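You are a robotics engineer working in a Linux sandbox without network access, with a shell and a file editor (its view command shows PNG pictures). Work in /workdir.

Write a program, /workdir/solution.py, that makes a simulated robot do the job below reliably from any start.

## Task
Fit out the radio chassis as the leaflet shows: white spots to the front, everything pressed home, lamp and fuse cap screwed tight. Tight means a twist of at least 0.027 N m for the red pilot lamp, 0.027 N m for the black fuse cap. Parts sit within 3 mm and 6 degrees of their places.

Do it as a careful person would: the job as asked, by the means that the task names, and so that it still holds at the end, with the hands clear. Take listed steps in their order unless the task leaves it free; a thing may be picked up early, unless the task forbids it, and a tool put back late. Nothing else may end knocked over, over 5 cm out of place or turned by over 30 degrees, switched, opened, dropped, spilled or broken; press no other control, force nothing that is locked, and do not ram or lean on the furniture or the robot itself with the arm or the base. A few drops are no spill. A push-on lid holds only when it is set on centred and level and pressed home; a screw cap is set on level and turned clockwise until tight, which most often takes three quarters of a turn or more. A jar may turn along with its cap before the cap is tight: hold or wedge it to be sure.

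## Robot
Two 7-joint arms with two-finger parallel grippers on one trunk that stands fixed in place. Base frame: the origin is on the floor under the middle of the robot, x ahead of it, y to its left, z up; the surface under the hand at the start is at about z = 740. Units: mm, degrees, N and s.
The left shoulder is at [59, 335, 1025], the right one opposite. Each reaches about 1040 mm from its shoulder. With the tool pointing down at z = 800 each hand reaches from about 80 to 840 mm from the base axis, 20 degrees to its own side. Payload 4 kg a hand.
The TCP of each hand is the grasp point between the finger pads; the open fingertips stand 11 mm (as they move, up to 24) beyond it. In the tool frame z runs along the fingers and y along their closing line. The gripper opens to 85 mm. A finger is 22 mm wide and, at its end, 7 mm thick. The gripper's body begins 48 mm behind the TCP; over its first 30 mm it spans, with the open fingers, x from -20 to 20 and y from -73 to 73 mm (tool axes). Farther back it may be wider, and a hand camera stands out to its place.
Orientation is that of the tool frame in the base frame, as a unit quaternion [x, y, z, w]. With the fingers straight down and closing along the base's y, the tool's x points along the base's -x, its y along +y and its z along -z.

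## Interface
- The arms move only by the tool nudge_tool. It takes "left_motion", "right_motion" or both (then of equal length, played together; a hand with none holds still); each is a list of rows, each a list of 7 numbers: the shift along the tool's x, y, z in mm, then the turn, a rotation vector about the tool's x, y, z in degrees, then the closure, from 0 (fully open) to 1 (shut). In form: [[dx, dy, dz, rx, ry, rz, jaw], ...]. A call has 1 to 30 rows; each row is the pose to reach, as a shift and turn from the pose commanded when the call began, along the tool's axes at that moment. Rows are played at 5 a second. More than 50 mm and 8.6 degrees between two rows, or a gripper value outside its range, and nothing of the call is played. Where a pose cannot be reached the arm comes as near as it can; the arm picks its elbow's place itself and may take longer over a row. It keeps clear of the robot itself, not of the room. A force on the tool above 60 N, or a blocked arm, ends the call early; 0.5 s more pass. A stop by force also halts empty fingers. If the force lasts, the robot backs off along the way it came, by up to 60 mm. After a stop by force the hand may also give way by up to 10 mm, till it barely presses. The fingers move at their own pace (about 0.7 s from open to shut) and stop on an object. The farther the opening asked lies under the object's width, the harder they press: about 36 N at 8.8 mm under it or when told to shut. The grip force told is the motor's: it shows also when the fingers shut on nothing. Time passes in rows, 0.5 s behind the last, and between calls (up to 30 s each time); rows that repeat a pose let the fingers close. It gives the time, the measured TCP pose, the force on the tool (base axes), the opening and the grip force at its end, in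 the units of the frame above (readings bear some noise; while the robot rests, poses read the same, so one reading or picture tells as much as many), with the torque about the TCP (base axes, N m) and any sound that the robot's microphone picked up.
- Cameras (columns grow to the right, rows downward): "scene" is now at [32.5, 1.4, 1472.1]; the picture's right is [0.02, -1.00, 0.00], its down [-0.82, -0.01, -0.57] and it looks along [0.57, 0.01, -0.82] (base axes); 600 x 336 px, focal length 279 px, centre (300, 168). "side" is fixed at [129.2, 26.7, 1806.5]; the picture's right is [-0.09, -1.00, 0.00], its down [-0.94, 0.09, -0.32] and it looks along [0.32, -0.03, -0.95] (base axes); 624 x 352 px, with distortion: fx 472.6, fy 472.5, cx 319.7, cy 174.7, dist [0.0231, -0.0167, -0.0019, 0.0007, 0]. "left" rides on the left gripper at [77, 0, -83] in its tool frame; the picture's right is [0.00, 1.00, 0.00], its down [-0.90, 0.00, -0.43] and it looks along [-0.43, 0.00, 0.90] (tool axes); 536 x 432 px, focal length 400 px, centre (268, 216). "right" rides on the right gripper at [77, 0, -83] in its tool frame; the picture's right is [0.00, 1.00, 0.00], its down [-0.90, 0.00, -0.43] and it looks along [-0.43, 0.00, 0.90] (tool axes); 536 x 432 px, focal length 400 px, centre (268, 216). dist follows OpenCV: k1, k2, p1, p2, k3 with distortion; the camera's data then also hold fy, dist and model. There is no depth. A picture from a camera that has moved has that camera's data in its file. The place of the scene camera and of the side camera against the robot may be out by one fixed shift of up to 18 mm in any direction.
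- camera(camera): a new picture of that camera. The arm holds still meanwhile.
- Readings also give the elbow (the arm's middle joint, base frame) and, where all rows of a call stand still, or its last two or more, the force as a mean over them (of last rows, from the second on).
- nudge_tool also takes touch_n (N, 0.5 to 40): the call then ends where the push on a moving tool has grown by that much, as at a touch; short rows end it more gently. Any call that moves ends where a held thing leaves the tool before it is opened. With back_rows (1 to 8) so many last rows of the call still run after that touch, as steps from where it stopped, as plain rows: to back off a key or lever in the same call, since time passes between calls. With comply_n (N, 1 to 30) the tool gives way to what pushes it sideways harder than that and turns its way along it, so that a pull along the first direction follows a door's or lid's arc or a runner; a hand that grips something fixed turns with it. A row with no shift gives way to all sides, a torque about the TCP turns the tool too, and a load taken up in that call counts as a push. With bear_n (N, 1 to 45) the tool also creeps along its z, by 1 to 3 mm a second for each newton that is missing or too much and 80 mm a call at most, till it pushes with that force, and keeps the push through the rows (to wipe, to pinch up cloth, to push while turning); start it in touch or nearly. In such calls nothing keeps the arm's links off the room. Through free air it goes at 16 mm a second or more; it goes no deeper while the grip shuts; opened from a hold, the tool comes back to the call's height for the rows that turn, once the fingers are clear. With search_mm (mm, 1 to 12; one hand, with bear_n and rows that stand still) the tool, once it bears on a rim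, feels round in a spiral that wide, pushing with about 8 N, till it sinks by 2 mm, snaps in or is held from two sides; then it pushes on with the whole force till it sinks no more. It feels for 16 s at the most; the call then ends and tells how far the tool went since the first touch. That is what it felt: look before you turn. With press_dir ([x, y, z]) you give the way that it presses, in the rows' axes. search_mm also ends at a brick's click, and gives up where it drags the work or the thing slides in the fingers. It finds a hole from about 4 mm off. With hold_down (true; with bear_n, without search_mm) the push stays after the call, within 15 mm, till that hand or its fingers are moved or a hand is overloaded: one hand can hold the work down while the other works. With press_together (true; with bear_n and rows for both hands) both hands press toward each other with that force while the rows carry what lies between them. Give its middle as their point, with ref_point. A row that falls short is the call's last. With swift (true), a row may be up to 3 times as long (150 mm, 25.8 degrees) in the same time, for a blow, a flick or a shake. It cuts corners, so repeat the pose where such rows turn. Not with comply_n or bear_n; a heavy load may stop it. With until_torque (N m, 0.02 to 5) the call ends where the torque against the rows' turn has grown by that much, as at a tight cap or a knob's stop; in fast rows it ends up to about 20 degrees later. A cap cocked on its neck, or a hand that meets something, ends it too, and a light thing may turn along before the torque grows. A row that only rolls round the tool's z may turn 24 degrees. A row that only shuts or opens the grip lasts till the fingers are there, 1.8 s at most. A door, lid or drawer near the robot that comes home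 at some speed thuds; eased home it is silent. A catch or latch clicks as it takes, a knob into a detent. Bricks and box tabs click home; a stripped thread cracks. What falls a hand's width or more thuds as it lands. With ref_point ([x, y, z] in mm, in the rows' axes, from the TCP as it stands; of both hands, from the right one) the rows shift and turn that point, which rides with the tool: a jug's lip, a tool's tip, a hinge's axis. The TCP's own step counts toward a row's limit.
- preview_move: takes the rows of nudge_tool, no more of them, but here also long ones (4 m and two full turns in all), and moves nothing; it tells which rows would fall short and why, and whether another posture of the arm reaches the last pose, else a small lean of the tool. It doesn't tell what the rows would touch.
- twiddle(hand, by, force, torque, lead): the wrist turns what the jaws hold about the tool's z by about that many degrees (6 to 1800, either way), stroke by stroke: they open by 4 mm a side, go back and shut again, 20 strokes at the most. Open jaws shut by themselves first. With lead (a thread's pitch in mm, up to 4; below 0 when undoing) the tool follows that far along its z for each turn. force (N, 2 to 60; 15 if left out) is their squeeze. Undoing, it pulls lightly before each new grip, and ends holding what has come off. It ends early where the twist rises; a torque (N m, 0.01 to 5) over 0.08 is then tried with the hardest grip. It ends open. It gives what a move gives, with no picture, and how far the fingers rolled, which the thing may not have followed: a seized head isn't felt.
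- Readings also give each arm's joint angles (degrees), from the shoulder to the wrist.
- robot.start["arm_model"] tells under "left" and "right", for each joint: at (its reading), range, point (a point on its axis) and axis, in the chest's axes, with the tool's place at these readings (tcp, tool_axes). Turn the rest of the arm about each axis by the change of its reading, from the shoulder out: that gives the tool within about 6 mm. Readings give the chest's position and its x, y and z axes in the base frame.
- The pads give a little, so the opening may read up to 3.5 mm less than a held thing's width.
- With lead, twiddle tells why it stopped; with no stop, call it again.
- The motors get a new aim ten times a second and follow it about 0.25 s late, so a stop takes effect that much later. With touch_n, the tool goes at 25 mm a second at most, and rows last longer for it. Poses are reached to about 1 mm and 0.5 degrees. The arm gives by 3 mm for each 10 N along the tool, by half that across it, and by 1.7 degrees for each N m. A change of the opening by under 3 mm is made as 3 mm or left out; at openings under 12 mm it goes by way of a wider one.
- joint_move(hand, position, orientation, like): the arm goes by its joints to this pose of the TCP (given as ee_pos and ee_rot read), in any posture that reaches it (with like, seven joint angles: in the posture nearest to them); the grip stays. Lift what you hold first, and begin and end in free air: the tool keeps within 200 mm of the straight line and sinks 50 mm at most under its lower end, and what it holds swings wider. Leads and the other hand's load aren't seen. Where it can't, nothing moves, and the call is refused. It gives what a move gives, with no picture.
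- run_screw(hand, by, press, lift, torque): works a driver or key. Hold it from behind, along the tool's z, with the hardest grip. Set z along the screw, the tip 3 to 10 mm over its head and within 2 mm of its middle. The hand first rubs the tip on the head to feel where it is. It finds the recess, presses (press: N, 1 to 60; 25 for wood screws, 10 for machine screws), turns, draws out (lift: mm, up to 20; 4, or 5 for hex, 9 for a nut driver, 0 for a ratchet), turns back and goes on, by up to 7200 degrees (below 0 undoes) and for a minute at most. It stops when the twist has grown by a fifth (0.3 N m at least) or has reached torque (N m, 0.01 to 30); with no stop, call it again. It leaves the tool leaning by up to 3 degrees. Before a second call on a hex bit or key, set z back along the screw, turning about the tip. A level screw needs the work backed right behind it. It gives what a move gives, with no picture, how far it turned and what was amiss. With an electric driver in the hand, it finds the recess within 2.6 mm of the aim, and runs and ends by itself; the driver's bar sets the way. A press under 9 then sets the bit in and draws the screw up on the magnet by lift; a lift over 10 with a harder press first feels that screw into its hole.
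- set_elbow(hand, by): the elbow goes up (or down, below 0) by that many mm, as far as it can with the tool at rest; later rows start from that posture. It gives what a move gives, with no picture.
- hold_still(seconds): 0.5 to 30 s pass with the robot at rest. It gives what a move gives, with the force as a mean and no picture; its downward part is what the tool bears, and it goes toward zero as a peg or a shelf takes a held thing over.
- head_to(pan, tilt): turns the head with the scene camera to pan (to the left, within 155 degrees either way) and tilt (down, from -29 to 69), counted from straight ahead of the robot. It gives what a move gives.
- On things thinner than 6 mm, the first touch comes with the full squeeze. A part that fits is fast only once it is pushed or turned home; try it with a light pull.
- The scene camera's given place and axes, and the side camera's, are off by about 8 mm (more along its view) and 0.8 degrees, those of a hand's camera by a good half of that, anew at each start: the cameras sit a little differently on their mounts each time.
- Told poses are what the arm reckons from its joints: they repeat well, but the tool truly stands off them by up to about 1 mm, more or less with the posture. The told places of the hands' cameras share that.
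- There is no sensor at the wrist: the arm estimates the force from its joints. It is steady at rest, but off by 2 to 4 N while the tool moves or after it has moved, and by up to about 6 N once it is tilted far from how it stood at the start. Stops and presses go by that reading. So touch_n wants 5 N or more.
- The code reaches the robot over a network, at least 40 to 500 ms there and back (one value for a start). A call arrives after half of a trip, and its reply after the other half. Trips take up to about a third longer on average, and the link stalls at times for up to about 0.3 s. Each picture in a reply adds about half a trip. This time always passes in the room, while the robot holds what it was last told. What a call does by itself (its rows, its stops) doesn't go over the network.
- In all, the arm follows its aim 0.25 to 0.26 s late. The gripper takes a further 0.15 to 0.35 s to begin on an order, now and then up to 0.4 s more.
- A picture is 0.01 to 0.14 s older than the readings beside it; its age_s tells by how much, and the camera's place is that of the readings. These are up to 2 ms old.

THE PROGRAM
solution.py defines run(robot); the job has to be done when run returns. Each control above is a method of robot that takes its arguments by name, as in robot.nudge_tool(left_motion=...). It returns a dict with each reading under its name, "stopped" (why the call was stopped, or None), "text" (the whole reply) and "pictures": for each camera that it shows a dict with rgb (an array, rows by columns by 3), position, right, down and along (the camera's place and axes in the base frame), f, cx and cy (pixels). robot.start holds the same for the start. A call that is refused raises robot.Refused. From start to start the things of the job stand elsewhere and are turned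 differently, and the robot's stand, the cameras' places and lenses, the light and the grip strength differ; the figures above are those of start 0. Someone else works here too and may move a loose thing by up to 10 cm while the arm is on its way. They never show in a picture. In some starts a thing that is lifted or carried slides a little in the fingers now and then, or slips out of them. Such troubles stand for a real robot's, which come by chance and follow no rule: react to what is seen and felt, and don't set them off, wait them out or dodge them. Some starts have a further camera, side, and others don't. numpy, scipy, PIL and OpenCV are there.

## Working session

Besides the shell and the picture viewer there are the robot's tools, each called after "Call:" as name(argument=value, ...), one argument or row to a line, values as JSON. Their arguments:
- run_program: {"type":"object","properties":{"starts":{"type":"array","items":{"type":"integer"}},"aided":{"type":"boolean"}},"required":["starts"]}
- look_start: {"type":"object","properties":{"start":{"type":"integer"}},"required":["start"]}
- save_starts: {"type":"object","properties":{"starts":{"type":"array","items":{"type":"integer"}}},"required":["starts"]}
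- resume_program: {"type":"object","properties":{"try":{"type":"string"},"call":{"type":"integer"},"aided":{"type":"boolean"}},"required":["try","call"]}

Start 0 reads:
clock: 0.0
left_ee_pos: [501.3, 210.4, 1017.2]
left_ee_rot: [0.0, 1.0, 0.0, 0.001]
left_force: [0.0, 0.0, 0.0]
left_moment: [0.0, 0.0, 0.0]
left_grip_width: 85.2
left_finger_force: 0.1
left_joint angles: [-12.6, 27.7, -43.5, 83.7, 19.3, 76.2, 147.8]
left_elbow: [246.1, 379.1, 1398.9]
right_ee_pos: [502.4, -207.1, 1006.1]
right_ee_rot: [0.0, 1.0, 0.0, 0.0]
right_force: [0.0, 0.0, 0.0]
right_moment: [0.0, 0.0, 0.0]
right_grip_width: 85.2
right_finger_force: 0.0
right_joint angles: [-13.0, 29.1, -45.2, 84.6, 20.9, 75.0, 146.0]
right_elbow: [253.9, -382.1, 1395.0]
chest position: [-0.1, -0.0, 1025.1]
chest axes: [[1.0, 0.0, 0.0], [0.0, 1.0, 0.0], [0.0, 0.0, 1.0]]
head pan, tilt: [0.9, 55.0]
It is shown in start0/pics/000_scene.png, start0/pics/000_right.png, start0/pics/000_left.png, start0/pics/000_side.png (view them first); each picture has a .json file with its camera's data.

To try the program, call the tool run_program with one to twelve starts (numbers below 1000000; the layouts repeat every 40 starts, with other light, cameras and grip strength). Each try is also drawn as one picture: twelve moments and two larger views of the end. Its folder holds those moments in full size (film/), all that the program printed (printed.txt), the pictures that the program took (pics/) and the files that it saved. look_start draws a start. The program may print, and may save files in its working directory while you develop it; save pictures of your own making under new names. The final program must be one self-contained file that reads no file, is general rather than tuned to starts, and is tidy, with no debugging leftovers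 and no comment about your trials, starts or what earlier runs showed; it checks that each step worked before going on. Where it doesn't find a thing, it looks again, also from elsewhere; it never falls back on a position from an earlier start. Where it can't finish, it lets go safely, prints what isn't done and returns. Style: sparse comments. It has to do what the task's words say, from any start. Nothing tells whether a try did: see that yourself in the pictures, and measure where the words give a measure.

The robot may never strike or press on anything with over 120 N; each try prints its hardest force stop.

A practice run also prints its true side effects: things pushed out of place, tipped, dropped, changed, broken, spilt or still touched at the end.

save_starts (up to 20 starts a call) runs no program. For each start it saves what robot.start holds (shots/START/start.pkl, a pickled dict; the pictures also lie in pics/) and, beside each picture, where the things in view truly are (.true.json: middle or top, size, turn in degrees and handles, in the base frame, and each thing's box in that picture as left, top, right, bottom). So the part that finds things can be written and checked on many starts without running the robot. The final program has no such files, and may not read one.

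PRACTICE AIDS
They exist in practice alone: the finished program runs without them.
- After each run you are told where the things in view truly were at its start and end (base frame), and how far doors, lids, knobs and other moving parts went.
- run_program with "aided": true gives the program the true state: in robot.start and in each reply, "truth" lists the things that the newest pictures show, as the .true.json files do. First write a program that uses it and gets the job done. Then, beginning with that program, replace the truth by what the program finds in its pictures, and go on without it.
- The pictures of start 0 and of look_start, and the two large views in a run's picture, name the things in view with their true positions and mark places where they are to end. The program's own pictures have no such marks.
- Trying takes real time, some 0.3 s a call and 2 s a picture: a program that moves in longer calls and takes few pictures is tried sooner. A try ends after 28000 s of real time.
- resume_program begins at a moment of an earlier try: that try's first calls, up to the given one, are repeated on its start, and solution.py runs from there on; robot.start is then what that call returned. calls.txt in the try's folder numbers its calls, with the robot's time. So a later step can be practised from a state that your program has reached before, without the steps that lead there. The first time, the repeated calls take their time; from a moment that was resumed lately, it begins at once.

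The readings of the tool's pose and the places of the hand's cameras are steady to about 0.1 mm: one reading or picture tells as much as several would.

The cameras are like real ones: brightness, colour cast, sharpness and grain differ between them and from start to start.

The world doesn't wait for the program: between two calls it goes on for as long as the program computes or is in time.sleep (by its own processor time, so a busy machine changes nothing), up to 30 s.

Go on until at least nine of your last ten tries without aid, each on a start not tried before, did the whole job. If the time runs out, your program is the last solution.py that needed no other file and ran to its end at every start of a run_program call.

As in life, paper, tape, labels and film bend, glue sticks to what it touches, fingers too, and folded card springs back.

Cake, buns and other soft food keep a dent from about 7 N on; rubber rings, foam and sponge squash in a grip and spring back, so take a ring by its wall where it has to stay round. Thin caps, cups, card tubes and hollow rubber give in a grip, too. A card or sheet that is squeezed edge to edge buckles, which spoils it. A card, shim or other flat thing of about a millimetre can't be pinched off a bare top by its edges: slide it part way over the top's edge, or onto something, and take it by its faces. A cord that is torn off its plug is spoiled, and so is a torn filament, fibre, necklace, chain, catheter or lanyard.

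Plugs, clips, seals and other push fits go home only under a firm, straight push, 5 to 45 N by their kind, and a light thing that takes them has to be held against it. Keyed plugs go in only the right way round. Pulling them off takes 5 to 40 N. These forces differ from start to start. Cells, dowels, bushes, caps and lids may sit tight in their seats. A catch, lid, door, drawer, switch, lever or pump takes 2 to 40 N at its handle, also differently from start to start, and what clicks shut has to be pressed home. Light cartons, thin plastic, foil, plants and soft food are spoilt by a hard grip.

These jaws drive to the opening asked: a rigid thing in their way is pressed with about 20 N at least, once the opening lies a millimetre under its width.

```bash
cd /workdir; ls -laR . | head -50; cat start0/pics/*.json; nproc; free -g; python3 -c "import cv2, scipy, numpy; print(cv2.__version__, scipy.__version__, numpy.__version__)"; pip list 2>/dev/null
```

```text
.:
total 16
drwxr-xr-x  4 agent agent 4096 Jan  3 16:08 .
drwxr-xr-x 22 root  root  4096 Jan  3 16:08 ..
drwxr-xr-x  2 agent agent 4096 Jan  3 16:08 pics
drwxr-xr-x  3 agent agent 4096 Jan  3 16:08 start0

./pics:
total 8
drwxr-xr-x 2 agent agent 4096 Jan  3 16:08 .
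drwxr-xr-x 4 agent agent 4096 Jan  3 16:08 ..

./start0:
total 12
drwxr-xr-x 3 agent agent 4096 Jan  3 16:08 .
drwxr-xr-x 4 agent agent 4096 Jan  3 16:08 ..
drwxr-xr-x 2 agent agent 4096 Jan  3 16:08 pics

./start0/pics:
total 1280
drwxr-xr-x 2 agent agent   4096 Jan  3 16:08 .
drwxr-xr-x 3 agent agent   4096 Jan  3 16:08 ..
-rw-r--r-- 1 agent agent    193 Jan  1  1970 000_left.json
-rw-r--r-- 1 agent agent 276277 Jan  1  1970 000_left.png
-rw-r--r-- 1 agent agent    195 Jan  1  1970 000_right.json
-rw-r--r-- 1 agent agent 297485 Jan  1  1970 000_right.png
-rw-r--r-- 1 agent agent    192 Jan  1  1970 000_scene.json
-rw-r--r-- 1 agent agent 345106 Jan  1  1970 000_scene.png
-rw-r--r-- 1 agent agent    275 Jan  1  1970 000_side.json
-rw-r--r-- 1 agent agent 359602 Jan  1  1970 000_side.png
{"position": [425.8, 210.6, 1099.4], "right": [-0.0021, 1.0, -0.0003], "down": [0.9024, 0.002, 0.4309], "along": [0.4309, 0.0007, -0.9024], "f": 399.5, "cx": 268.0, "cy": 216.0, "age_s": 0.015}{"position": [424.8, -206.4, 1089.2], "right": [-0.0014, 1.0, -0.0003], "down": [0.9026, 0.0013, 0.4306], "along": [0.4306, 0.0004, -0.9026], "f": 399.5, "cx": 268.0, "cy": 216.0, "age_s": 0.033}{"position": [32.5, 1.4, 1472.1], "right": [0.0151, -0.9999, 0.0], "down": [-0.819, -0.0124, -0.5737], "along": [0.5736, 0.0087, -0.8191], "f": 278.7, "cx": 300.0, "cy": 168.0, "age_s": 0.032}{"position": [129.2, 26.7, 1806.5], "right": [-0.0936, -0.9956, 0.0], "down": [-0.9416, 0.0886, -0.3249], "along": [0.3235, -0.0304, -0.9457], "f": 472.6, "cx": 319.7, "cy": 174.7, "fy": 472.5, "dist": [0.0231, -0.0167, -0.0019, 0.0007, 0], "model": "radial", "age_s": 0.056}2
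               total        used        free      shared  buff/cache   available
Mem:               3           0           3           0           0           3
Swap:              0           0           0
4.12.0 1.16.1 2.3.5
```

View /workdir/start0/pics/000_scene.png

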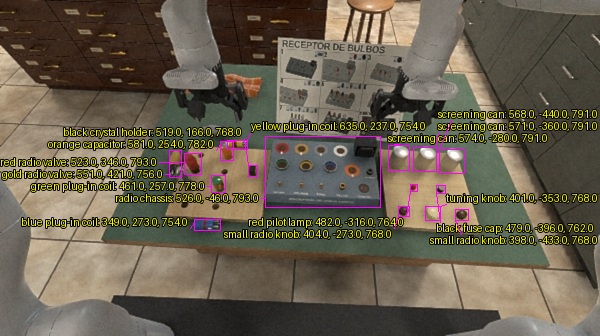

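View /workdir/start0/pics/000_right.png

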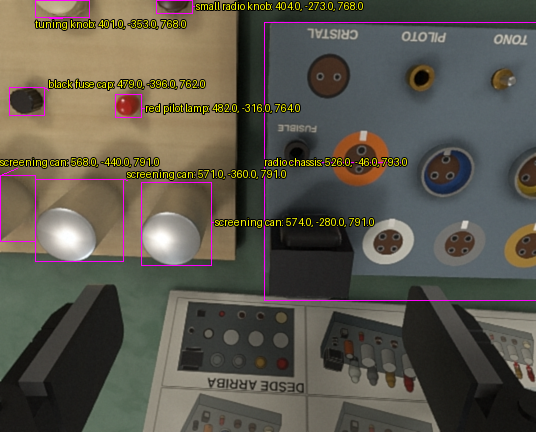

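View /workdir/start0/pics/000_left.png

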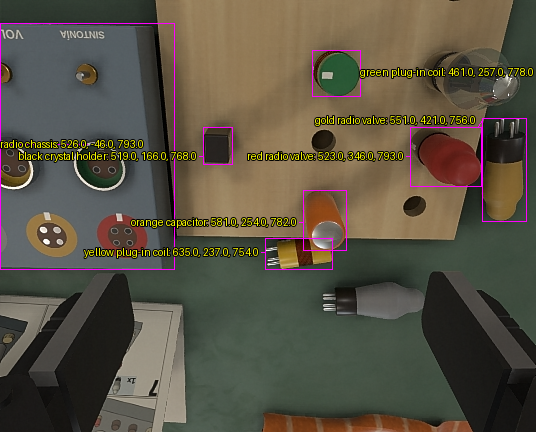

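View /workdir/start0/pics/000_side.png

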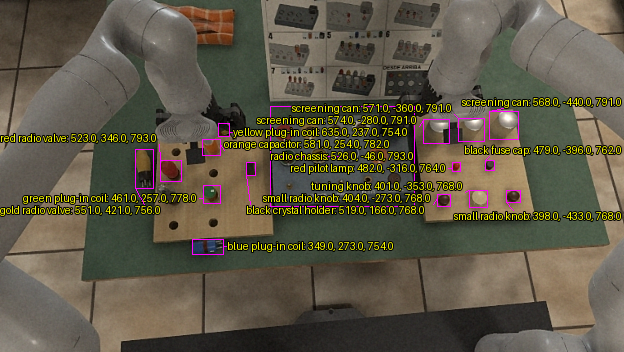

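Call:
save_starts(
  starts=[0,1,2,3,4,5,6,7,8,9,10,11,12,13,14,15,16,17,18,19],
)

```text
shots/0: start.pkl, pics/000_scene.true.json, pics/000_right.true.json, pics/000_left.true.json, pics/000_side.true.json
shots/1: start.pkl, pics/000_scene.true.json, pics/000_right.true.json, pics/000_left.true.json, pics/000_side.true.json
shots/2: start.pkl, pics/000_scene.true.json, pics/000_right.true.json, pics/000_left.true.json, pics/000_side.true.json
shots/3: start.pkl, pics/000_scene.true.json, pics/000_right.true.json, pics/000_left.true.json, pics/000_side.true.json
shots/4: start.pkl, pics/000_scene.true.json, pics/000_right.true.json, pics/000_left.true.json, pics/000_side.true.json
shots/5: start.pkl, pics/000_scene.true.json, pics/000_right.true.json, pics/000_left.true.json, pics/000_side.true.json
shots/6: start.pkl, pics/000_scene.true.json, pics/000_right.true.json, pics/000_left.true.json, pics/000_side.true.json
shots/7: start.pkl, pics/000_scene.true.json, pics/000_right.true.json, pics/000_left.true.json, pics/000_side.true.json
shots/8: start.pkl, pics/000_scene.true.json, pics/000_right.true.json, pics/000_left.true.json, pics/000_side.true.json
shots/9: start.pkl, pics/000_scene.true.json, pics/000_right.true.json, pics/000_left.true.json, pics/000_side.true.json
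shots/10: start.pkl, pics/000_scene.true.json, pics/000_right.true.json, pics/000_left.true.json, pics/000_side.true.json
shots/11: start.pkl, pics/000_scene.true.json, pics/000_right.true.json, pics/000_left.true.json, pics/000_side.true.json
shots/12: start.pkl, pics/000_scene.true.json, pics/000_right.true.json, pics/000_left.true.json, pics/000_side.true.json
shots/13: start.pkl, pics/000_scene.true.json, pics/000_right.true.json, pics/000_left.true.json, pics/000_side.true.json
shots/14: start.pkl, pics/000_scene.true.json, pics/000_right.true.json, pics/000_left.true.json, pics/000_side.true.json
shots/15: start.pkl, pics/000_scene.true.json, pics/000_right.true.json, pics/000_left.true.json, pics/000_side.true.json
shots/16: start.pkl, pics/000_scene.true.json, pics/000_right.true.json, pics/000_left.true.json, pics/000_side.true.json
shots/17: start.pkl, pics/000_scene.true.json, pics/000_right.true.json, pics/000_left.true.json, pics/000_side.true.json
shots/18: start.pkl, pics/000_scene.true.json, pics/000_right.true.json, pics/000_left.true.json, pics/000_side.true.json
shots/19: start.pkl, pics/000_scene.true.json, pics/000_right.true.json, pics/000_left.true.json, pics/000_side.true.json
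```

Call:
look_start(
  start=1,
)

```text
clock: 0.0
left_ee_pos: [500.2, 213.5, 1040.3]
left_ee_rot: [0.003, 1.0, 0.001, 0.003]
left_force: [0.0, 0.0, 0.0]
left_moment: [0.0, 0.0, 0.0]
left_grip_width: 85.3
left_finger_force: 0.0
left_joint angles: [-20.2, 31.3, -59.1, 80.8, 27.0, 82.5, 141.7]
left_elbow: [257.9, 411.8, 1387.0]
right_ee_pos: [523.2, -146.1, 1019.5]
right_ee_rot: [0.0, 1.0, 0.0, 0.0]
right_force: [0.0, 0.0, 0.0]
right_moment: [0.0, 0.0, 0.0]
right_grip_width: 85.3
right_finger_force: 0.1
right_joint angles: [-0.5, 32.2, -38.7, 74.7, 19.8, 79.7, 142.6]
right_elbow: [281.1, -338.9, 1383.1]
chest position: [0.1, -0.1, 1024.8]
chest axes: [[1.0, -0.0004, 0.0], [0.0004, 1.0, 0.0], [0.0, 0.0, 1.0]]
head pan, tilt: [5.0, 58.4]
pictures: runs/002_start1/pics/000_scene.png, runs/002_start1/pics/000_right.png, runs/002_start1/pics/000_left.png, runs/002_start1/pics/000_side.png
```

Call:
save_starts(
  starts=[20,21,22,23,24,25,26,27,28,29,30,31,32,33,34,35,36,37,38,39],
)

```text
shots/20: start.pkl, pics/000_scene.true.json, pics/000_right.true.json, pics/000_left.true.json, pics/000_side.true.json
shots/21: start.pkl, pics/000_scene.true.json, pics/000_right.true.json, pics/000_left.true.json, pics/000_side.true.json
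shots/22: start.pkl, pics/000_scene.true.json, pics/000_right.true.json, pics/000_left.true.json, pics/000_side.true.json
shots/23: start.pkl, pics/000_scene.true.json, pics/000_right.true.json, pics/000_left.true.json, pics/000_side.true.json
shots/24: start.pkl, pics/000_scene.true.json, pics/000_right.true.json, pics/000_left.true.json, pics/000_side.true.json
shots/25: start.pkl, pics/000_scene.true.json, pics/000_right.true.json, pics/000_left.true.json, pics/000_side.true.json
shots/26: start.pkl, pics/000_scene.true.json, pics/000_right.true.json, pics/000_left.true.json, pics/000_side.true.json
shots/27: start.pkl, pics/000_scene.true.json, pics/000_right.true.json, pics/000_left.true.json, pics/000_side.true.json
shots/28: start.pkl, pics/000_scene.true.json, pics/000_right.true.json, pics/000_left.true.json, pics/000_side.true.json
shots/29: start.pkl, pics/000_scene.true.json, pics/000_right.true.json, pics/000_left.true.json, pics/000_side.true.json
shots/30: start.pkl, pics/000_scene.true.json, pics/000_right.true.json, pics/000_left.true.json, pics/000_side.true.json
shots/31: start.pkl, pics/000_scene.true.json, pics/000_right.true.json, pics/000_left.true.json, pics/000_side.true.json
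shots/32: start.pkl, pics/000_scene.true.json, pics/000_right.true.json, pics/000_left.true.json, pics/000_side.true.json
shots/33: start.pkl, pics/000_scene.true.json, pics/000_right.true.json, pics/000_left.true.json, pics/000_side.true.json
shots/34: start.pkl, pics/000_scene.true.json, pics/000_right.true.json, pics/000_left.true.json, pics/000_side.true.json
shots/35: start.pkl, pics/000_scene.true.json, pics/000_right.true.json, pics/000_left.true.json, pics/000_side.true.json
shots/36: start.pkl, pics/000_scene.true.json, pics/000_right.true.json, pics/000_left.true.json, pics/000_side.true.json
shots/37: start.pkl, pics/000_scene.true.json, pics/000_right.true.json, pics/000_left.true.json, pics/000_side.true.json
shots/38: start.pkl, pics/000_scene.true.json, pics/000_right.true.json, pics/000_left.true.json, pics/000_side.true.json
shots/39: start.pkl, pics/000_scene.true.json, pics/000_right.true.json, pics/000_left.true.json, pics/000_side.true.json
```

```bash
cd /workdir; ls shots/0 shots/0/pics; cat shots/0/pics/000_scene.true.json; echo; python3 -c "
import pickle
d=pickle.load(open('shots/0/start.pkl','rb'))
for k,v in d.items():
    if k=='pictures':
        for c,p in v.items(): print(c,{kk:(vv.shape if kk=='rgb' else vv) for kk,vv in p.items()})
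    else: print(k,':',v)
"
```

```text
shots/0:
pics
start.pkl

shots/0/pics:
000_left.json
000_left.png
000_left.true.json
000_right.json
000_right.png
000_right.true.json
000_scene.json
000_scene.png
000_scene.true.json
000_side.json
000_side.png
000_side.true.json
{"time_s": 0.0, "things": [{"name": "radio chassis", "centre": [526.0, -46.0, 793.0], "size": [320.0, 200.0, 106.0], "yaw": -91.0, "tilt": 0, "foot_top_z": [740.0, 846.0], "box": [265, 136, 380, 207]}, {"name": "black fuse cap", "centre": [479.0, -396.0, 762.0], "size": [19.0, 19.0, 26.0], "yaw": -92.0, "tilt": 0, "foot_top_z": [749.0, 775.0], "box": [436, 185, 445, 193]}, {"name": "red pilot lamp", "centre": [482.0, -316.0, 764.0], "size": [16.0, 16.0, 31.0], "yaw": -92.0, "tilt": 0, "foot_top_z": [749.0, 780.0], "box": [410, 184, 417, 191]}, {"name": "tuning knob", "centre": [401.0, -353.0, 768.0], "size": [38.0, 38.0, 18.0], "yaw": -92.0, "tilt": 0, "foot_top_z": [759.0, 777.0], "box": [425, 206, 440, 220]}, {"name": "small radio knob", "centre": [404.0, -273.0, 768.0], "size": [26.0, 26.0, 18.0], "yaw": -92.0, "tilt": 0, "foot_top_z": [759.0, 777.0], "box": [398, 206, 409, 216]}, {"name": "small radio knob", "centre": [398.0, -433.0, 768.0], "size": [26.0, 26.0, 18.0], "yaw": -92.0, "tilt": 0, "foot_top_z": [759.0, 777.0], "box": [455, 209, 468, 220]}, {"name": "black crystal holder", "centre": [519.0, 166.0, 768.0], "size": [24.0, 20.0, 41.0], "yaw": -1.0, "tilt": 0, "foot_top_z": [748.0, 789.0], "box": [248, 165, 257, 176]}, {"name": "orange capacitor", "centre": [581.0, 254.0, 782.0], "size": [30.0, 30.0, 73.0], "yaw": -1.0, "tilt": 0, "foot_top_z": [746.0, 819.0], "box": [220, 141, 233, 160]}, {"name": "green plug-in coil", "centre": [461.0, 257.0, 778.0], "size": [28.0, 28.0, 64.0], "yaw": -1.0, "tilt":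 0, "foot_top_z": [746.0, 810.0], "box": [211, 175, 225, 192]}, {"name": "yellow plug-in coil", "centre": [635.0, 237.0, 754.0], "size": [28.0, 28.0, 64.0], "yaw": -170.0, "tilt": 90, "foot_top_z": [737.0, 770.0], "box": [227, 140, 247, 149]}, {"name": "blue plug-in coil", "centre": [349.0, 273.0, 754.0], "size": [28.0, 28.0, 64.0], "yaw": 3.0, "tilt": 90, "foot_top_z": [737.0, 770.0], "box": [194, 219, 220, 230]}, {"name": "screening can", "centre": [574.0, -280.0, 791.0], "size": [47.0, 47.0, 64.0], "yaw": -92.0, "tilt": 0, "foot_top_z": [759.0, 823.0], "box": [388, 145, 409, 170]}, {"name": "screening can", "centre": [571.0, -360.0, 791.0], "size": [47.0, 47.0, 64.0], "yaw": -92.0, "tilt": 0, "foot_top_z": [759.0, 823.0], "box": [413, 147, 436, 171]}, {"name": "screening can", "centre": [568.0, -440.0, 791.0], "size": [47.0, 47.0, 64.0], "yaw": -92.0, "tilt": 0, "foot_top_z": [759.0, 823.0], "box": [439, 149, 464, 173]}, {"name": "red radio valve", "centre": [523.0, 346.0, 793.0], "size": [33.0, 33.0, 95.0], "yaw": -1.0, "tilt": 0, "foot_top_z": [746.0, 841.0], "box": [184, 153, 201, 174]}, {"name": "gold radio valve", "centre": [551.0, 421.0, 756.0], "size": [33.0, 33.0, 95.0], "yaw": 101.0, "tilt": 89, "foot_top_z": [731.0, 780.0], "box": [169, 150, 181, 177]}]}
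stopped : None
text : clock: 0.0
left_ee_pos: [501.3, 210.4, 1017.2]
left_ee_rot: [0.0, 1.0, 0.0, 0.001]
left_force: [0.0, 0.0, 0.0]
left_moment: [0.0, 0.0, 0.0]
left_grip_width: 85.2
left_finger_force: 0.1
left_joint angles: [-12.6, 27.7, -43.5, 83.7, 19.3, 76.2, 147.8]
left_elbow: [246.1, 379.1, 1398.9]
right_ee_pos: [502.4, -207.1, 1006.1]
right_ee_rot: [0.0, 1.0, 0.0, 0.0]
right_force: [0.0, 0.0, 0.0]
right_moment: [0.0, 0.0, 0.0]
right_grip_width: 85.2
right_finger_force: 0.0
right_joint angles: [-13.0, 29.1, -45.2, 84.6, 20.9, 75.0, 146.0]
right_elbow: [253.9, -382.1, 1395.0]
chest position: [-0.1, -0.0, 1025.1]
chest axes: [[1.0, 0.0, 0.0], [0.0, 1.0, 0.0], [0.0, 0.0, 1.0]]
head pan, tilt: [0.9, 55.0]
clock : 0.0
left_ee_pos : [501.3, 210.4, 1017.2]
left_ee_rot : [0.0, 1.0, 0.0, 0.001]
left_force : [0.0, 0.0, 0.0]
left_moment : [0.0, 0.0, 0.0]
left_grip_width : 85.2
left_finger_force : 0.1
left_joint angles : [-12.6, 27.7, -43.5, 83.7, 19.3, 76.2, 147.8]
left_elbow : [246.1, 379.1, 1398.9]
right_ee_pos : [502.4, -207.1, 1006.1]
right_ee_rot : [0.0, 1.0, 0.0, 0.0]
right_force : [0.0, 0.0, 0.0]
right_moment : [0.0, 0.0, 0.0]
right_grip_width : 85.2
right_finger_force : 0.0
right_joint angles : [-13.0, 29.1, -45.2, 84.6, 20.9, 75.0, 146.0]
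right_elbow : [253.9, -382.1, 1395.0]
chest position : [-0.1, -0.0, 1025.1]
chest axes : [[1.0, 0.0, 0.0], [0.0, 1.0, 0.0], [0.0, 0.0, 1.0]]
head pan, tilt : [0.9, 55.0]
scene {'position': array([3.2500e+01, 1.4000e+00, 1.4721e+03]), 'right': array([ 0.0151, -0.9999,  0.    ]), 'down': array([-0.819 , -0.0124, -0.5737]), 'along': array([ 0.5736,  0.0087, -0.8191]), 'f': 278.7, 'cx': 300.0, 'cy': 168.0, 'age_s': 0.032, 'rgb': (336, 600, 3)}
right {'position': array([ 424.8, -206.4, 1089.2]), 'right': array([-1.4e-03,  1.0e+00, -3.0e-04]), 'down': array([0.9026, 0.0013, 0.4306]), 'along': array([ 4.306e-01,  4.000e-04, -9.026e-01]), 'f': 399.5, 'cx': 268.0, 'cy': 216.0, 'age_s': 0.033, 'rgb': (432, 536, 3)}
left {'position': array([ 425.8,  210.6, 1099.4]), 'right': array([-2.1e-03,  1.0e+00, -3.0e-04]), 'down': array([0.9024, 0.002 , 0.4309]), 'along': array([ 4.309e-01,  7.000e-04, -9.024e-01]), 'f': 399.5, 'cx': 268.0, 'cy': 216.0, 'age_s': 0.015, 'rgb': (432, 536, 3)}
side {'position': array([ 129.2,   26.7, 1806.5]), 'right': array([-0.0936, -0.9956,  0.    ]), 'down': array([-0.9416,  0.0886, -0.3249]), 'along': array([ 0.3235, -0.0304, -0.9457]), 'f': 472.6, 'cx': 319.7, 'cy': 174.7, 'fy': 472.5, 'dist': array([ 0.0231, -0.0167, -0.0019,  0.0007,  0.    ]), 'model': 'radial', 'age_s': 0.056, 'rgb': (352, 624, 3)}
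arm_model : {'left': {'at': [-12.6, 27.71, -43.5, 83.66, 19.25, 76.19, 147.78], 'range': [[-175.0, 175.0], [-126.0, 126.0], [-175.0, 175.0], [2.0, 145.0], [-175.0, 175.0], [-117.0, 117.0], [-175.0, 175.0]], 'point': [[60.0, 330.0, -128.4], [58.8, 335.2, 0.0], [152.9, 362.8, 186.3], [245.6, 378.8, 374.5], [414.2, 265.6, 327.1], [501.2, 210.6, 301.9], [501.3, 210.4, 134.5]], 'axis': [[0.0, 0.0, -1.0], [-0.2181, 0.9759, 0.0], [0.4538, 0.1014, 0.8853], [0.4365, 0.8408, -0.3201], [0.8222, -0.5173, -0.2376], [0.5326, 0.8464, 0.0003], [0.0011, -0.0004, -1.0]], 'slides': [False, False, False, False, False, False, False], 'tcp': [501.4, 210.4, -7.6], 'tool_axes': [[-1.0, -0.0008, -0.0011], [-0.0008, 1.0, -0.0004], [0.0011, -0.0004, -1.0]]}, 'right': {'at': [-12.99, 29.06, -45.17, 84.56, 20.91, 75.04, 146.02], 'range': [[-175.0, 175.0], [-126.0, 126.0], [-175.0, 175.0], [2.0, 145.0], [-175.0, 175.0], [-117.0, 117.0], [-175.0, 175.0]], 'point': [[60.0, -330.0, -128.4], [58.8, -335.2, 0.0], [156.9, -364.4, 183.9], [253.7, -382.1, 370.0], [417.9, -264.4, 318.4], [502.6, -207.0, 291.0], [502.6, -206.9, 123.6]], 'axis': [[0.0, 0.0, 1.0], [0.2247, 0.9744, 0.0], [-0.4733, 0.1092, -0.8741], [-0.4456, 0.8263, 0.3445], [-0.8013, -0.5397, 0.2581], [-0.5587, 0.8294, -0.0003], [-0.0002, 0.0002, 1.0]], 'slides': [False, False, False, False, False, False, False], 'tcp': [502.6, -207.0, -18.5], 'tool_axes': [[-1.0, 0.0002, -0.0002], [0.0002, 1.0, -0.0002], [0.0002, -0.0002, -1.0]]}}
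```

```bash
cd /workdir; cat > tools_list.py <<'E'
import json,glob,sys
for s in range(40):
    th={}
    for f in glob.glob(f'shots/{s}/pics/*.true.json'):
        for t in json.load(open(f))['things']:
            th[(t['name'],tuple(t['centre']))]=t
    print('--',s, [f.split('_')[-1][:-4] for f in sorted(glob.glob(f'shots/{s}/pics/*.png'))])
    for k,t in sorted(th.items()):
        print('  ',t['name'],t['centre'],t['size'],t['yaw'],t['tilt'],t['foot_top_z'],{a:b for a,b in t.items() if a not in('name','centre','size','yaw','tilt','foot_top_z','box')} or '')
E
python3 tools_list.py > all_truth.txt; head -120 all_truth.txt
```

```text
-- 0 ['left', 'right', 'scene', 'side']
   black crystal holder [519.0, 166.0, 768.0] [24.0, 20.0, 41.0] -1.0 0 [748.0, 789.0] 
   black fuse cap [479.0, -396.0, 762.0] [19.0, 19.0, 26.0] -92.0 0 [749.0, 775.0] 
   blue plug-in coil [349.0, 273.0, 754.0] [28.0, 28.0, 64.0] 3.0 90 [737.0, 770.0] 
   gold radio valve [551.0, 421.0, 756.0] [33.0, 33.0, 95.0] 101.0 89 [731.0, 780.0] 
   green plug-in coil [461.0, 257.0, 778.0] [28.0, 28.0, 64.0] -1.0 0 [746.0, 810.0] 
   orange capacitor [581.0, 254.0, 782.0] [30.0, 30.0, 73.0] -1.0 0 [746.0, 819.0] 
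   radio chassis [526.0, -46.0, 793.0] [320.0, 200.0, 106.0] -91.0 0 [740.0, 846.0] 
   red pilot lamp [482.0, -316.0, 764.0] [16.0, 16.0, 31.0] -92.0 0 [749.0, 780.0] 
   red radio valve [523.0, 346.0, 793.0] [33.0, 33.0, 95.0] -1.0 0 [746.0, 841.0] 
   screening can [568.0, -440.0, 791.0] [47.0, 47.0, 64.0] -92.0 0 [759.0, 823.0] 
   screening can [571.0, -360.0, 791.0] [47.0, 47.0, 64.0] -92.0 0 [759.0, 823.0] 
   screening can [574.0, -280.0, 791.0] [47.0, 47.0, 64.0] -92.0 0 [759.0, 823.0] 
   small radio knob [398.0, -433.0, 768.0] [26.0, 26.0, 18.0] -92.0 0 [759.0, 777.0] 
   small radio knob [404.0, -273.0, 768.0] [26.0, 26.0, 18.0] -92.0 0 [759.0, 777.0] 
   tuning knob [401.0, -353.0, 768.0] [38.0, 38.0, 18.0] -92.0 0 [759.0, 777.0] 
   yellow plug-in coil [635.0, 237.0, 754.0] [28.0, 28.0, 64.0] -170.0 90 [737.0, 770.0] 
-- 1 ['left', 'right', 'scene', 'side']
   black crystal holder [476.0, 520.0, 750.0] [24.0, 20.0, 41.0] 41.0 90 [740.0, 760.0] 
   black fuse cap [392.0, -354.0, 762.0] [19.0, 19.0, 26.0] -98.0 0 [749.0, 775.0] 
   blue plug-in coil [310.0, 472.0, 754.0] [28.0, 28.0, 64.0] -93.0 90 [734.0, 773.0] 
   gold radio valve [588.0, 426.0, 793.0] [33.0, 33.0, 95.0] -106.0 0 [746.0, 841.0] 
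   green plug-in coil [485.0, 394.0, 778.0] [28.0, 28.0, 64.0] -106.0 0 [746.0, 810.0] 
   orange capacitor [451.0, 279.0, 782.0] [30.0, 30.0, 73.0] -106.0 0 [746.0, 819.0] 
   radio chassis [470.0, 7.0, 793.0] [320.0, 200.0, 106.0] -95.0 0 [740.0, 846.0] 
   red pilot lamp [404.0, -275.0, 764.0] [16.0, 16.0, 31.0] -98.0 0 [749.0, 780.0] 
   red radio valve [342.0, 197.0, 756.0] [33.0, 33.0, 95.0] 92.0 88 [734.0, 779.0] 
   screening can [475.0, -407.0, 791.0] [47.0, 47.0, 64.0] -98.0 0 [759.0, 823.0] 
   screening can [487.0, -328.0, 791.0] [47.0, 47.0, 64.0] -98.0 0 [759.0, 823.0] 
   screening can [499.0, -248.0, 791.0] [47.0, 47.0, 64.0] -98.0 0 [759.0, 823.0] 
   small radio knob [307.0, -382.0, 768.0] [26.0, 26.0, 18.0] -98.0 0 [759.0, 777.0] 
   small radio knob [331.0, -223.0, 768.0] [26.0, 26.0, 18.0] -98.0 0 [759.0, 777.0] 
   tuning knob [319.0, -302.0, 768.0] [38.0, 38.0, 18.0] -98.0 0 [759.0, 777.0] 
   yellow plug-in coil [468.0, 337.0, 778.0] [28.0, 28.0, 64.0] -106.0 0 [746.0, 810.0] 
-- 2 ['left', 'right', 'scene', 'side']
   black crystal holder [321.0, 149.0, 750.0] [24.0, 20.0, 41.0] 45.0 90 [740.0, 760.0] 
   black fuse cap [569.0, -358.0, 762.0] [19.0, 19.0, 26.0] -84.0 0 [749.0, 775.0] 
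   blue plug-in coil [429.0, 399.0, 778.0] [28.0, 28.0, 64.0] -79.0 0 [746.0, 810.0] 
   gold radio valve [515.0, 514.0, 756.0] [33.0, 33.0, 95.0] 111.0 88 [735.0, 778.0] 
   green plug-in coil [440.0, 340.0, 778.0] [28.0, 28.0, 64.0] -79.0 0 [746.0, 810.0] 
   orange capacitor [507.0, 167.0, 755.0] [30.0, 30.0, 73.0] -83.0 90 [737.0, 773.0] 
   radio chassis [529.0, -34.0, 793.0] [320.0, 200.0, 106.0] 2.0 0 [740.0, 846.0] 
   red pilot lamp [561.0, -279.0, 764.0] [16.0, 16.0, 31.0] -84.0 0 [749.0, 780.0] 
   red radio valve [647.0, 197.0, 756.0] [33.0, 33.0, 95.0] -142.0 88 [737.0, 775.0] 
   screening can [646.0, -230.0, 791.0] [47.0, 47.0, 64.0] -84.0 0 [759.0, 823.0] 
   screening can [655.0, -309.0, 791.0] [47.0, 47.0, 64.0] -84.0 0 [759.0, 823.0] 
   screening can [663.0, -389.0, 791.0] [47.0, 47.0, 64.0] -84.0 0 [759.0, 823.0] 
   small radio knob [477.0, -247.0, 768.0] [26.0, 26.0, 18.0] -84.0 0 [759.0, 777.0] 
   small radio knob [494.0, -406.0, 768.0] [26.0, 26.0, 18.0] -84.0 0 [759.0, 777.0] 
   tuning knob [485.0, -326.0, 768.0] [38.0, 38.0, 18.0] -84.0 0 [759.0, 777.0] 
   yellow plug-in coil [451.0, 281.0, 778.0] [28.0, 28.0, 64.0] -79.0 0 [746.0, 810.0] 
-- 3 ['left', 'right', 'scene', 'side']
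   black crystal holder [309.0, 348.0, 756.0] [24.0, 20.0, 41.0] -81.0 109 [740.0, 772.0] 
   black fuse cap [574.0, -368.0, 762.0] [19.0, 19.0, 26.0] -73.0 0 [749.0, 775.0] 
   blue plug-in coil [402.0, 469.0, 754.0] [28.0, 28.0, 64.0] -123.0 90 [737.0, 770.0] 
   gold radio valve [502.0, 506.0, 756.0] [33.0, 33.0, 95.0] -175.0 88 [738.0, 774.0] 
   green plug-in coil [459.0, 343.0, 778.0] [28.0, 28.0, 64.0] -81.0 0 [746.0, 810.0] 
   orange capacitor [477.0, 224.0, 782.0] [30.0, 30.0, 73.0] -81.0 0 [746.0, 819.0] 
   radio chassis [552.0, 3.0, 793.0] [320.0, 200.0, 106.0] -81.0 0 [740.0, 846.0] 
   red pilot lamp [551.0, -291.0, 764.0] [16.0, 16.0, 31.0] -73.0 0 [749.0, 780.0] 
   red radio valve [557.0, 298.0, 793.0] [33.0, 33.0, 95.0] -81.0 0 [746.0, 841.0] 
   screening can [626.0, -227.0, 791.0] [47.0, 47.0, 64.0] -73.0 0 [759.0, 823.0] 
   screening can [649.0, -303.0, 791.0] [47.0, 47.0, 64.0] -73.0 0 [759.0, 823.0] 
   screening can [672.0, -380.0, 791.0] [47.0, 47.0, 64.0] -73.0 0 [759.0, 823.0] 
   small radio knob [463.0, -276.0, 768.0] [26.0, 26.0, 18.0] -73.0 0 [759.0, 777.0] 
   small radio knob [509.0, -429.0, 768.0] [26.0, 26.0, 18.0] -73.0 0 [759.0, 777.0] 
   tuning knob [486.0, -353.0, 768.0] [38.0, 38.0, 18.0] -73.0 0 [759.0, 777.0] 
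   yellow plug-in coil [309.0, 244.0, 754.0] [28.0, 28.0, 64.0] 177.0 90 [737.0, 770.0] 
-- 4 ['left', 'right', 'scene', 'side']
   black crystal holder [466.0, 255.0, 768.0] [24.0, 20.0, 41.0] -88.0 0 [748.0, 789.0] 
   black fuse cap [596.0, -439.0, 762.0] [19.0, 19.0, 26.0] -78.0 0 [749.0, 775.0] 
   blue plug-in coil [316.0, 158.0, 754.0] [28.0, 28.0, 64.0] 16.0 90 [737.0, 770.0] 
   gold radio valve [630.0, 400.0, 756.0] [33.0, 33.0, 95.0] -113.0 88 [734.0, 779.0] 
   green plug-in coil [549.0, 387.0, 772.0] [28.0, 28.0, 64.0] 97.0 0 [740.0, 804.0] 
   orange capacitor [663.0, 169.0, 755.0] [30.0, 30.0, 73.0] -180.0 90 [737.0, 773.0] 
   radio chassis [572.0, -77.0, 793.0] [320.0, 200.0, 106.0] -78.0 0 [740.0, 846.0] 
   red pilot lamp [579.0, -361.0, 764.0] [16.0, 16.0, 31.0] -78.0 0 [749.0, 780.0] 
   red radio valve [561.0, 217.0, 793.0] [33.0, 33.0, 95.0] -78.0 0 [746.0, 841.0] 
   screening can [659.0, -303.0, 791.0] [47.0, 47.0, 64.0] -78.0 0 [759.0, 823.0] 
   screening can [676.0, -382.0, 791.0] [47.0, 47.0, 64.0] -78.0 0 [759.0, 823.0] 
   screening can [692.0, -460.0, 791.0] [47.0, 47.0, 64.0] -78.0 0 [759.0, 823.0] 
   small radio knob [493.0, -338.0, 768.0] [26.0, 26.0, 18.0] -78.0 0 [759.0, 777.0] 
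   small radio knob [526.0, -495.0, 768.0] [26.0, 26.0, 18.0] -78.0 0 [759.0, 777.0] 
   tuning knob [509.0, -416.0, 768.0] [38.0, 38.0, 18.0] -78.0 0 [759.0, 777.0] 
   yellow plug-in coil [473.0, 198.0, 778.0] [28.0, 28.0, 64.0] -78.0 0 [746.0, 810.0] 
-- 5 ['left', 'right', 'scene', 'side']
   black crystal holder [509.0, 457.0, 756.0] [24.0, 20.0, 41.0] -180.0 109 [740.0, 772.0] 
   black fuse cap [485.0, -361.0, 762.0] [19.0, 19.0, 26.0] -90.0 0 [749.0, 775.0] 
   blue plug-in coil [493.0, 409.0, 778.0] [28.0, 28.0, 64.0] -90.0 0 [746.0, 810.0] 
   gold radio valve [672.0, 488.0, 756.0] [33.0, 33.0, 95.0] 125.0 88 [734.0, 779.0] 
   green plug-in coil [333.0, 289.0, 754.0] [28.0, 28.0, 64.0] -5.0 90 [737.0, 770.0] 
   orange capacitor [493.0, 229.0, 782.0] [30.0, 30.0, 73.0] -90.0 0 [746.0, 819.0] 
   radio chassis [533.0, -1.0, 793.0] [320.0, 200.0, 106.0] -90.0 0 [740.0, 846.0] 
   red pilot lamp [485.0, -281.0, 764.0] [16.0, 16.0, 31.0] -90.0 0 [749.0, 780.0] 
   red radio valve [583.0, 289.0, 793.0] [33.0, 33.0, 95.0] -90.0 0 [746.0, 841.0] 
   screening can [574.0, -240.0, 791.0] [47.0, 47.0, 64.0] -90.0 0 [759.0, 823.0] 
   screening can [575.0, -320.0, 791.0] [47.0, 47.0, 64.0] -90.0 0 [759.0, 823.0] 
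   screening can [576.0, -400.0, 791.0] [47.0, 47.0, 64.0] -90.0 0 [759.0, 823.0] 
   small radio knob [404.0, -241.0, 768.0] [26.0, 26.0, 18.0] -90.0 0 [759.0, 777.0] 
   small radio knob [406.0, -401.0, 768.0] [26.0, 26.0, 18.0] -90.0 0 [759.0, 777.0] 
   tuning knob [405.0, -321.0, 768.0] [38.0, 38.0, 18.0] -90.0 0 [759.0, 777.0] 
   yellow plug-in coil [357.0, 474.0, 754.0] [28.0, 28.0, 64.0] -102.0 90 [737.0, 770.0] 
-- 6 ['left', 'right', 'scene', 'side']
   black crystal holder [565.0, 296.0, 768.0] [24.0, 20.0, 41.0] -101.0 0 [748.0, 789.0] 
   black fuse cap [526.0, -355.0, 762.0] [19.0, 19.0, 26.0] -103.0 0 [749.0, 775.0] 
   blue plug-in coil [577.0, 495.0, 754.0] [28.0, 28.0, 64.0] 79.0 90 [737.0, 770.0] 
   gold radio valve [496.0, 314.0, 756.0] [33.0, 33.0, 95.0] -175.0 88 [735.0, 778.0] 
   green plug-in coil [665.0, 337.0, 778.0] [28.0, 28.0, 64.0] -101.0 0 [746.0, 810.0] 
   orange capacitor [641.0, 219.0, 782.0] [30.0, 30.0, 73.0] -101.0 0 [746.0, 819.0] 
   radio chassis [635.0, -14.0, 793.0] [320.0, 200.0, 106.0] -101.0 0 [740.0, 846.0] 
   red pilot lamp [544.0, -278.0, 764.0] [16.0, 16.0, 31.0] -103.0 0 [749.0, 780.0] 
   red radio valve [833.0, 364.0, 756.0] [33.0, 33.0, 95.0] -177.0 88 [734.0, 779.0] 
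   screening can [604.0, -415.0, 791.0] [47.0, 47.0, 64.0] -103.0 0 [759.0, 823.0] 
   screening can [623.0, -337.0, 791.0] [47.0, 47.0, 64.0] -103.0 0 [759.0, 823.0] 
   screening can [641.0, -259.0, 791.0] [47.0, 47.0, 64.0] -103.0 0 [759.0, 823.0] 
   small radio knob [439.0, -376.0, 768.0] [26.0, 26.0, 18.0] -103.0 0 [759.0, 777.0] 
   small radio knob [476.0, -220.0, 768.0] [26.0, 26.0, 18.0] -103.0 0 [759.0, 777.0] 
   tuning knob [457.0, -298.0, 768.0] [38.0, 38.0, 18.0] -103.0 0 [759.0, 777.0] 
   yellow plug-in coil [499.0, 198.0, 754.0] [28.0, 28.0, 64.0] 64.0 90 [740.0, 768.0] 
-- 7 ['left', 'right', 'scene', 'side']
```

```bash
cd /workdir; python3 -c "
import cv2,numpy as np
for k in range(5):
    ims=[cv2.imread(f'shots/{s}/pics/000_scene.png') for s in range(k*8,k*8+8)]
    print([i.shape for i in ims])
    ims=[cv2.resize(i,(600,336)) for i in ims]
    for j,i in enumerate(ims): cv2.putText(i,str(k*8+j),(5,25),0,1,(0,255,255),2)
    cv2.imwrite(f'pics/sc{k}.png',np.vstack([np.hstack(ims[r*2:r*2+2]) for r in range(4)]))
"
```

```text
[(336, 600, 3), (336, 600, 3), (336, 600, 3), (336, 600, 3), (336, 600, 3), (336, 600, 3), (336, 600, 3), (336, 600, 3)]
[(336, 600, 3), (336, 600, 3), (336, 600, 3), (336, 600, 3), (336, 600, 3), (336, 600, 3), (336, 600, 3), (336, 600, 3)]
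[(336, 600, 3), (336, 600, 3), (336, 600, 3), (336, 600, 3), (336, 600, 3), (336, 600, 3), (336, 600, 3), (336, 600, 3)]
[(336, 600, 3), (336, 600, 3), (336, 600, 3), (336, 600, 3), (336, 600, 3), (336, 600, 3), (336, 600, 3), (336, 600, 3)]
[(336, 600, 3), (336, 600, 3), (336, 600, 3), (336, 600, 3), (336, 600, 3), (336, 600, 3), (336, 600, 3), (336, 600, 3)]
```

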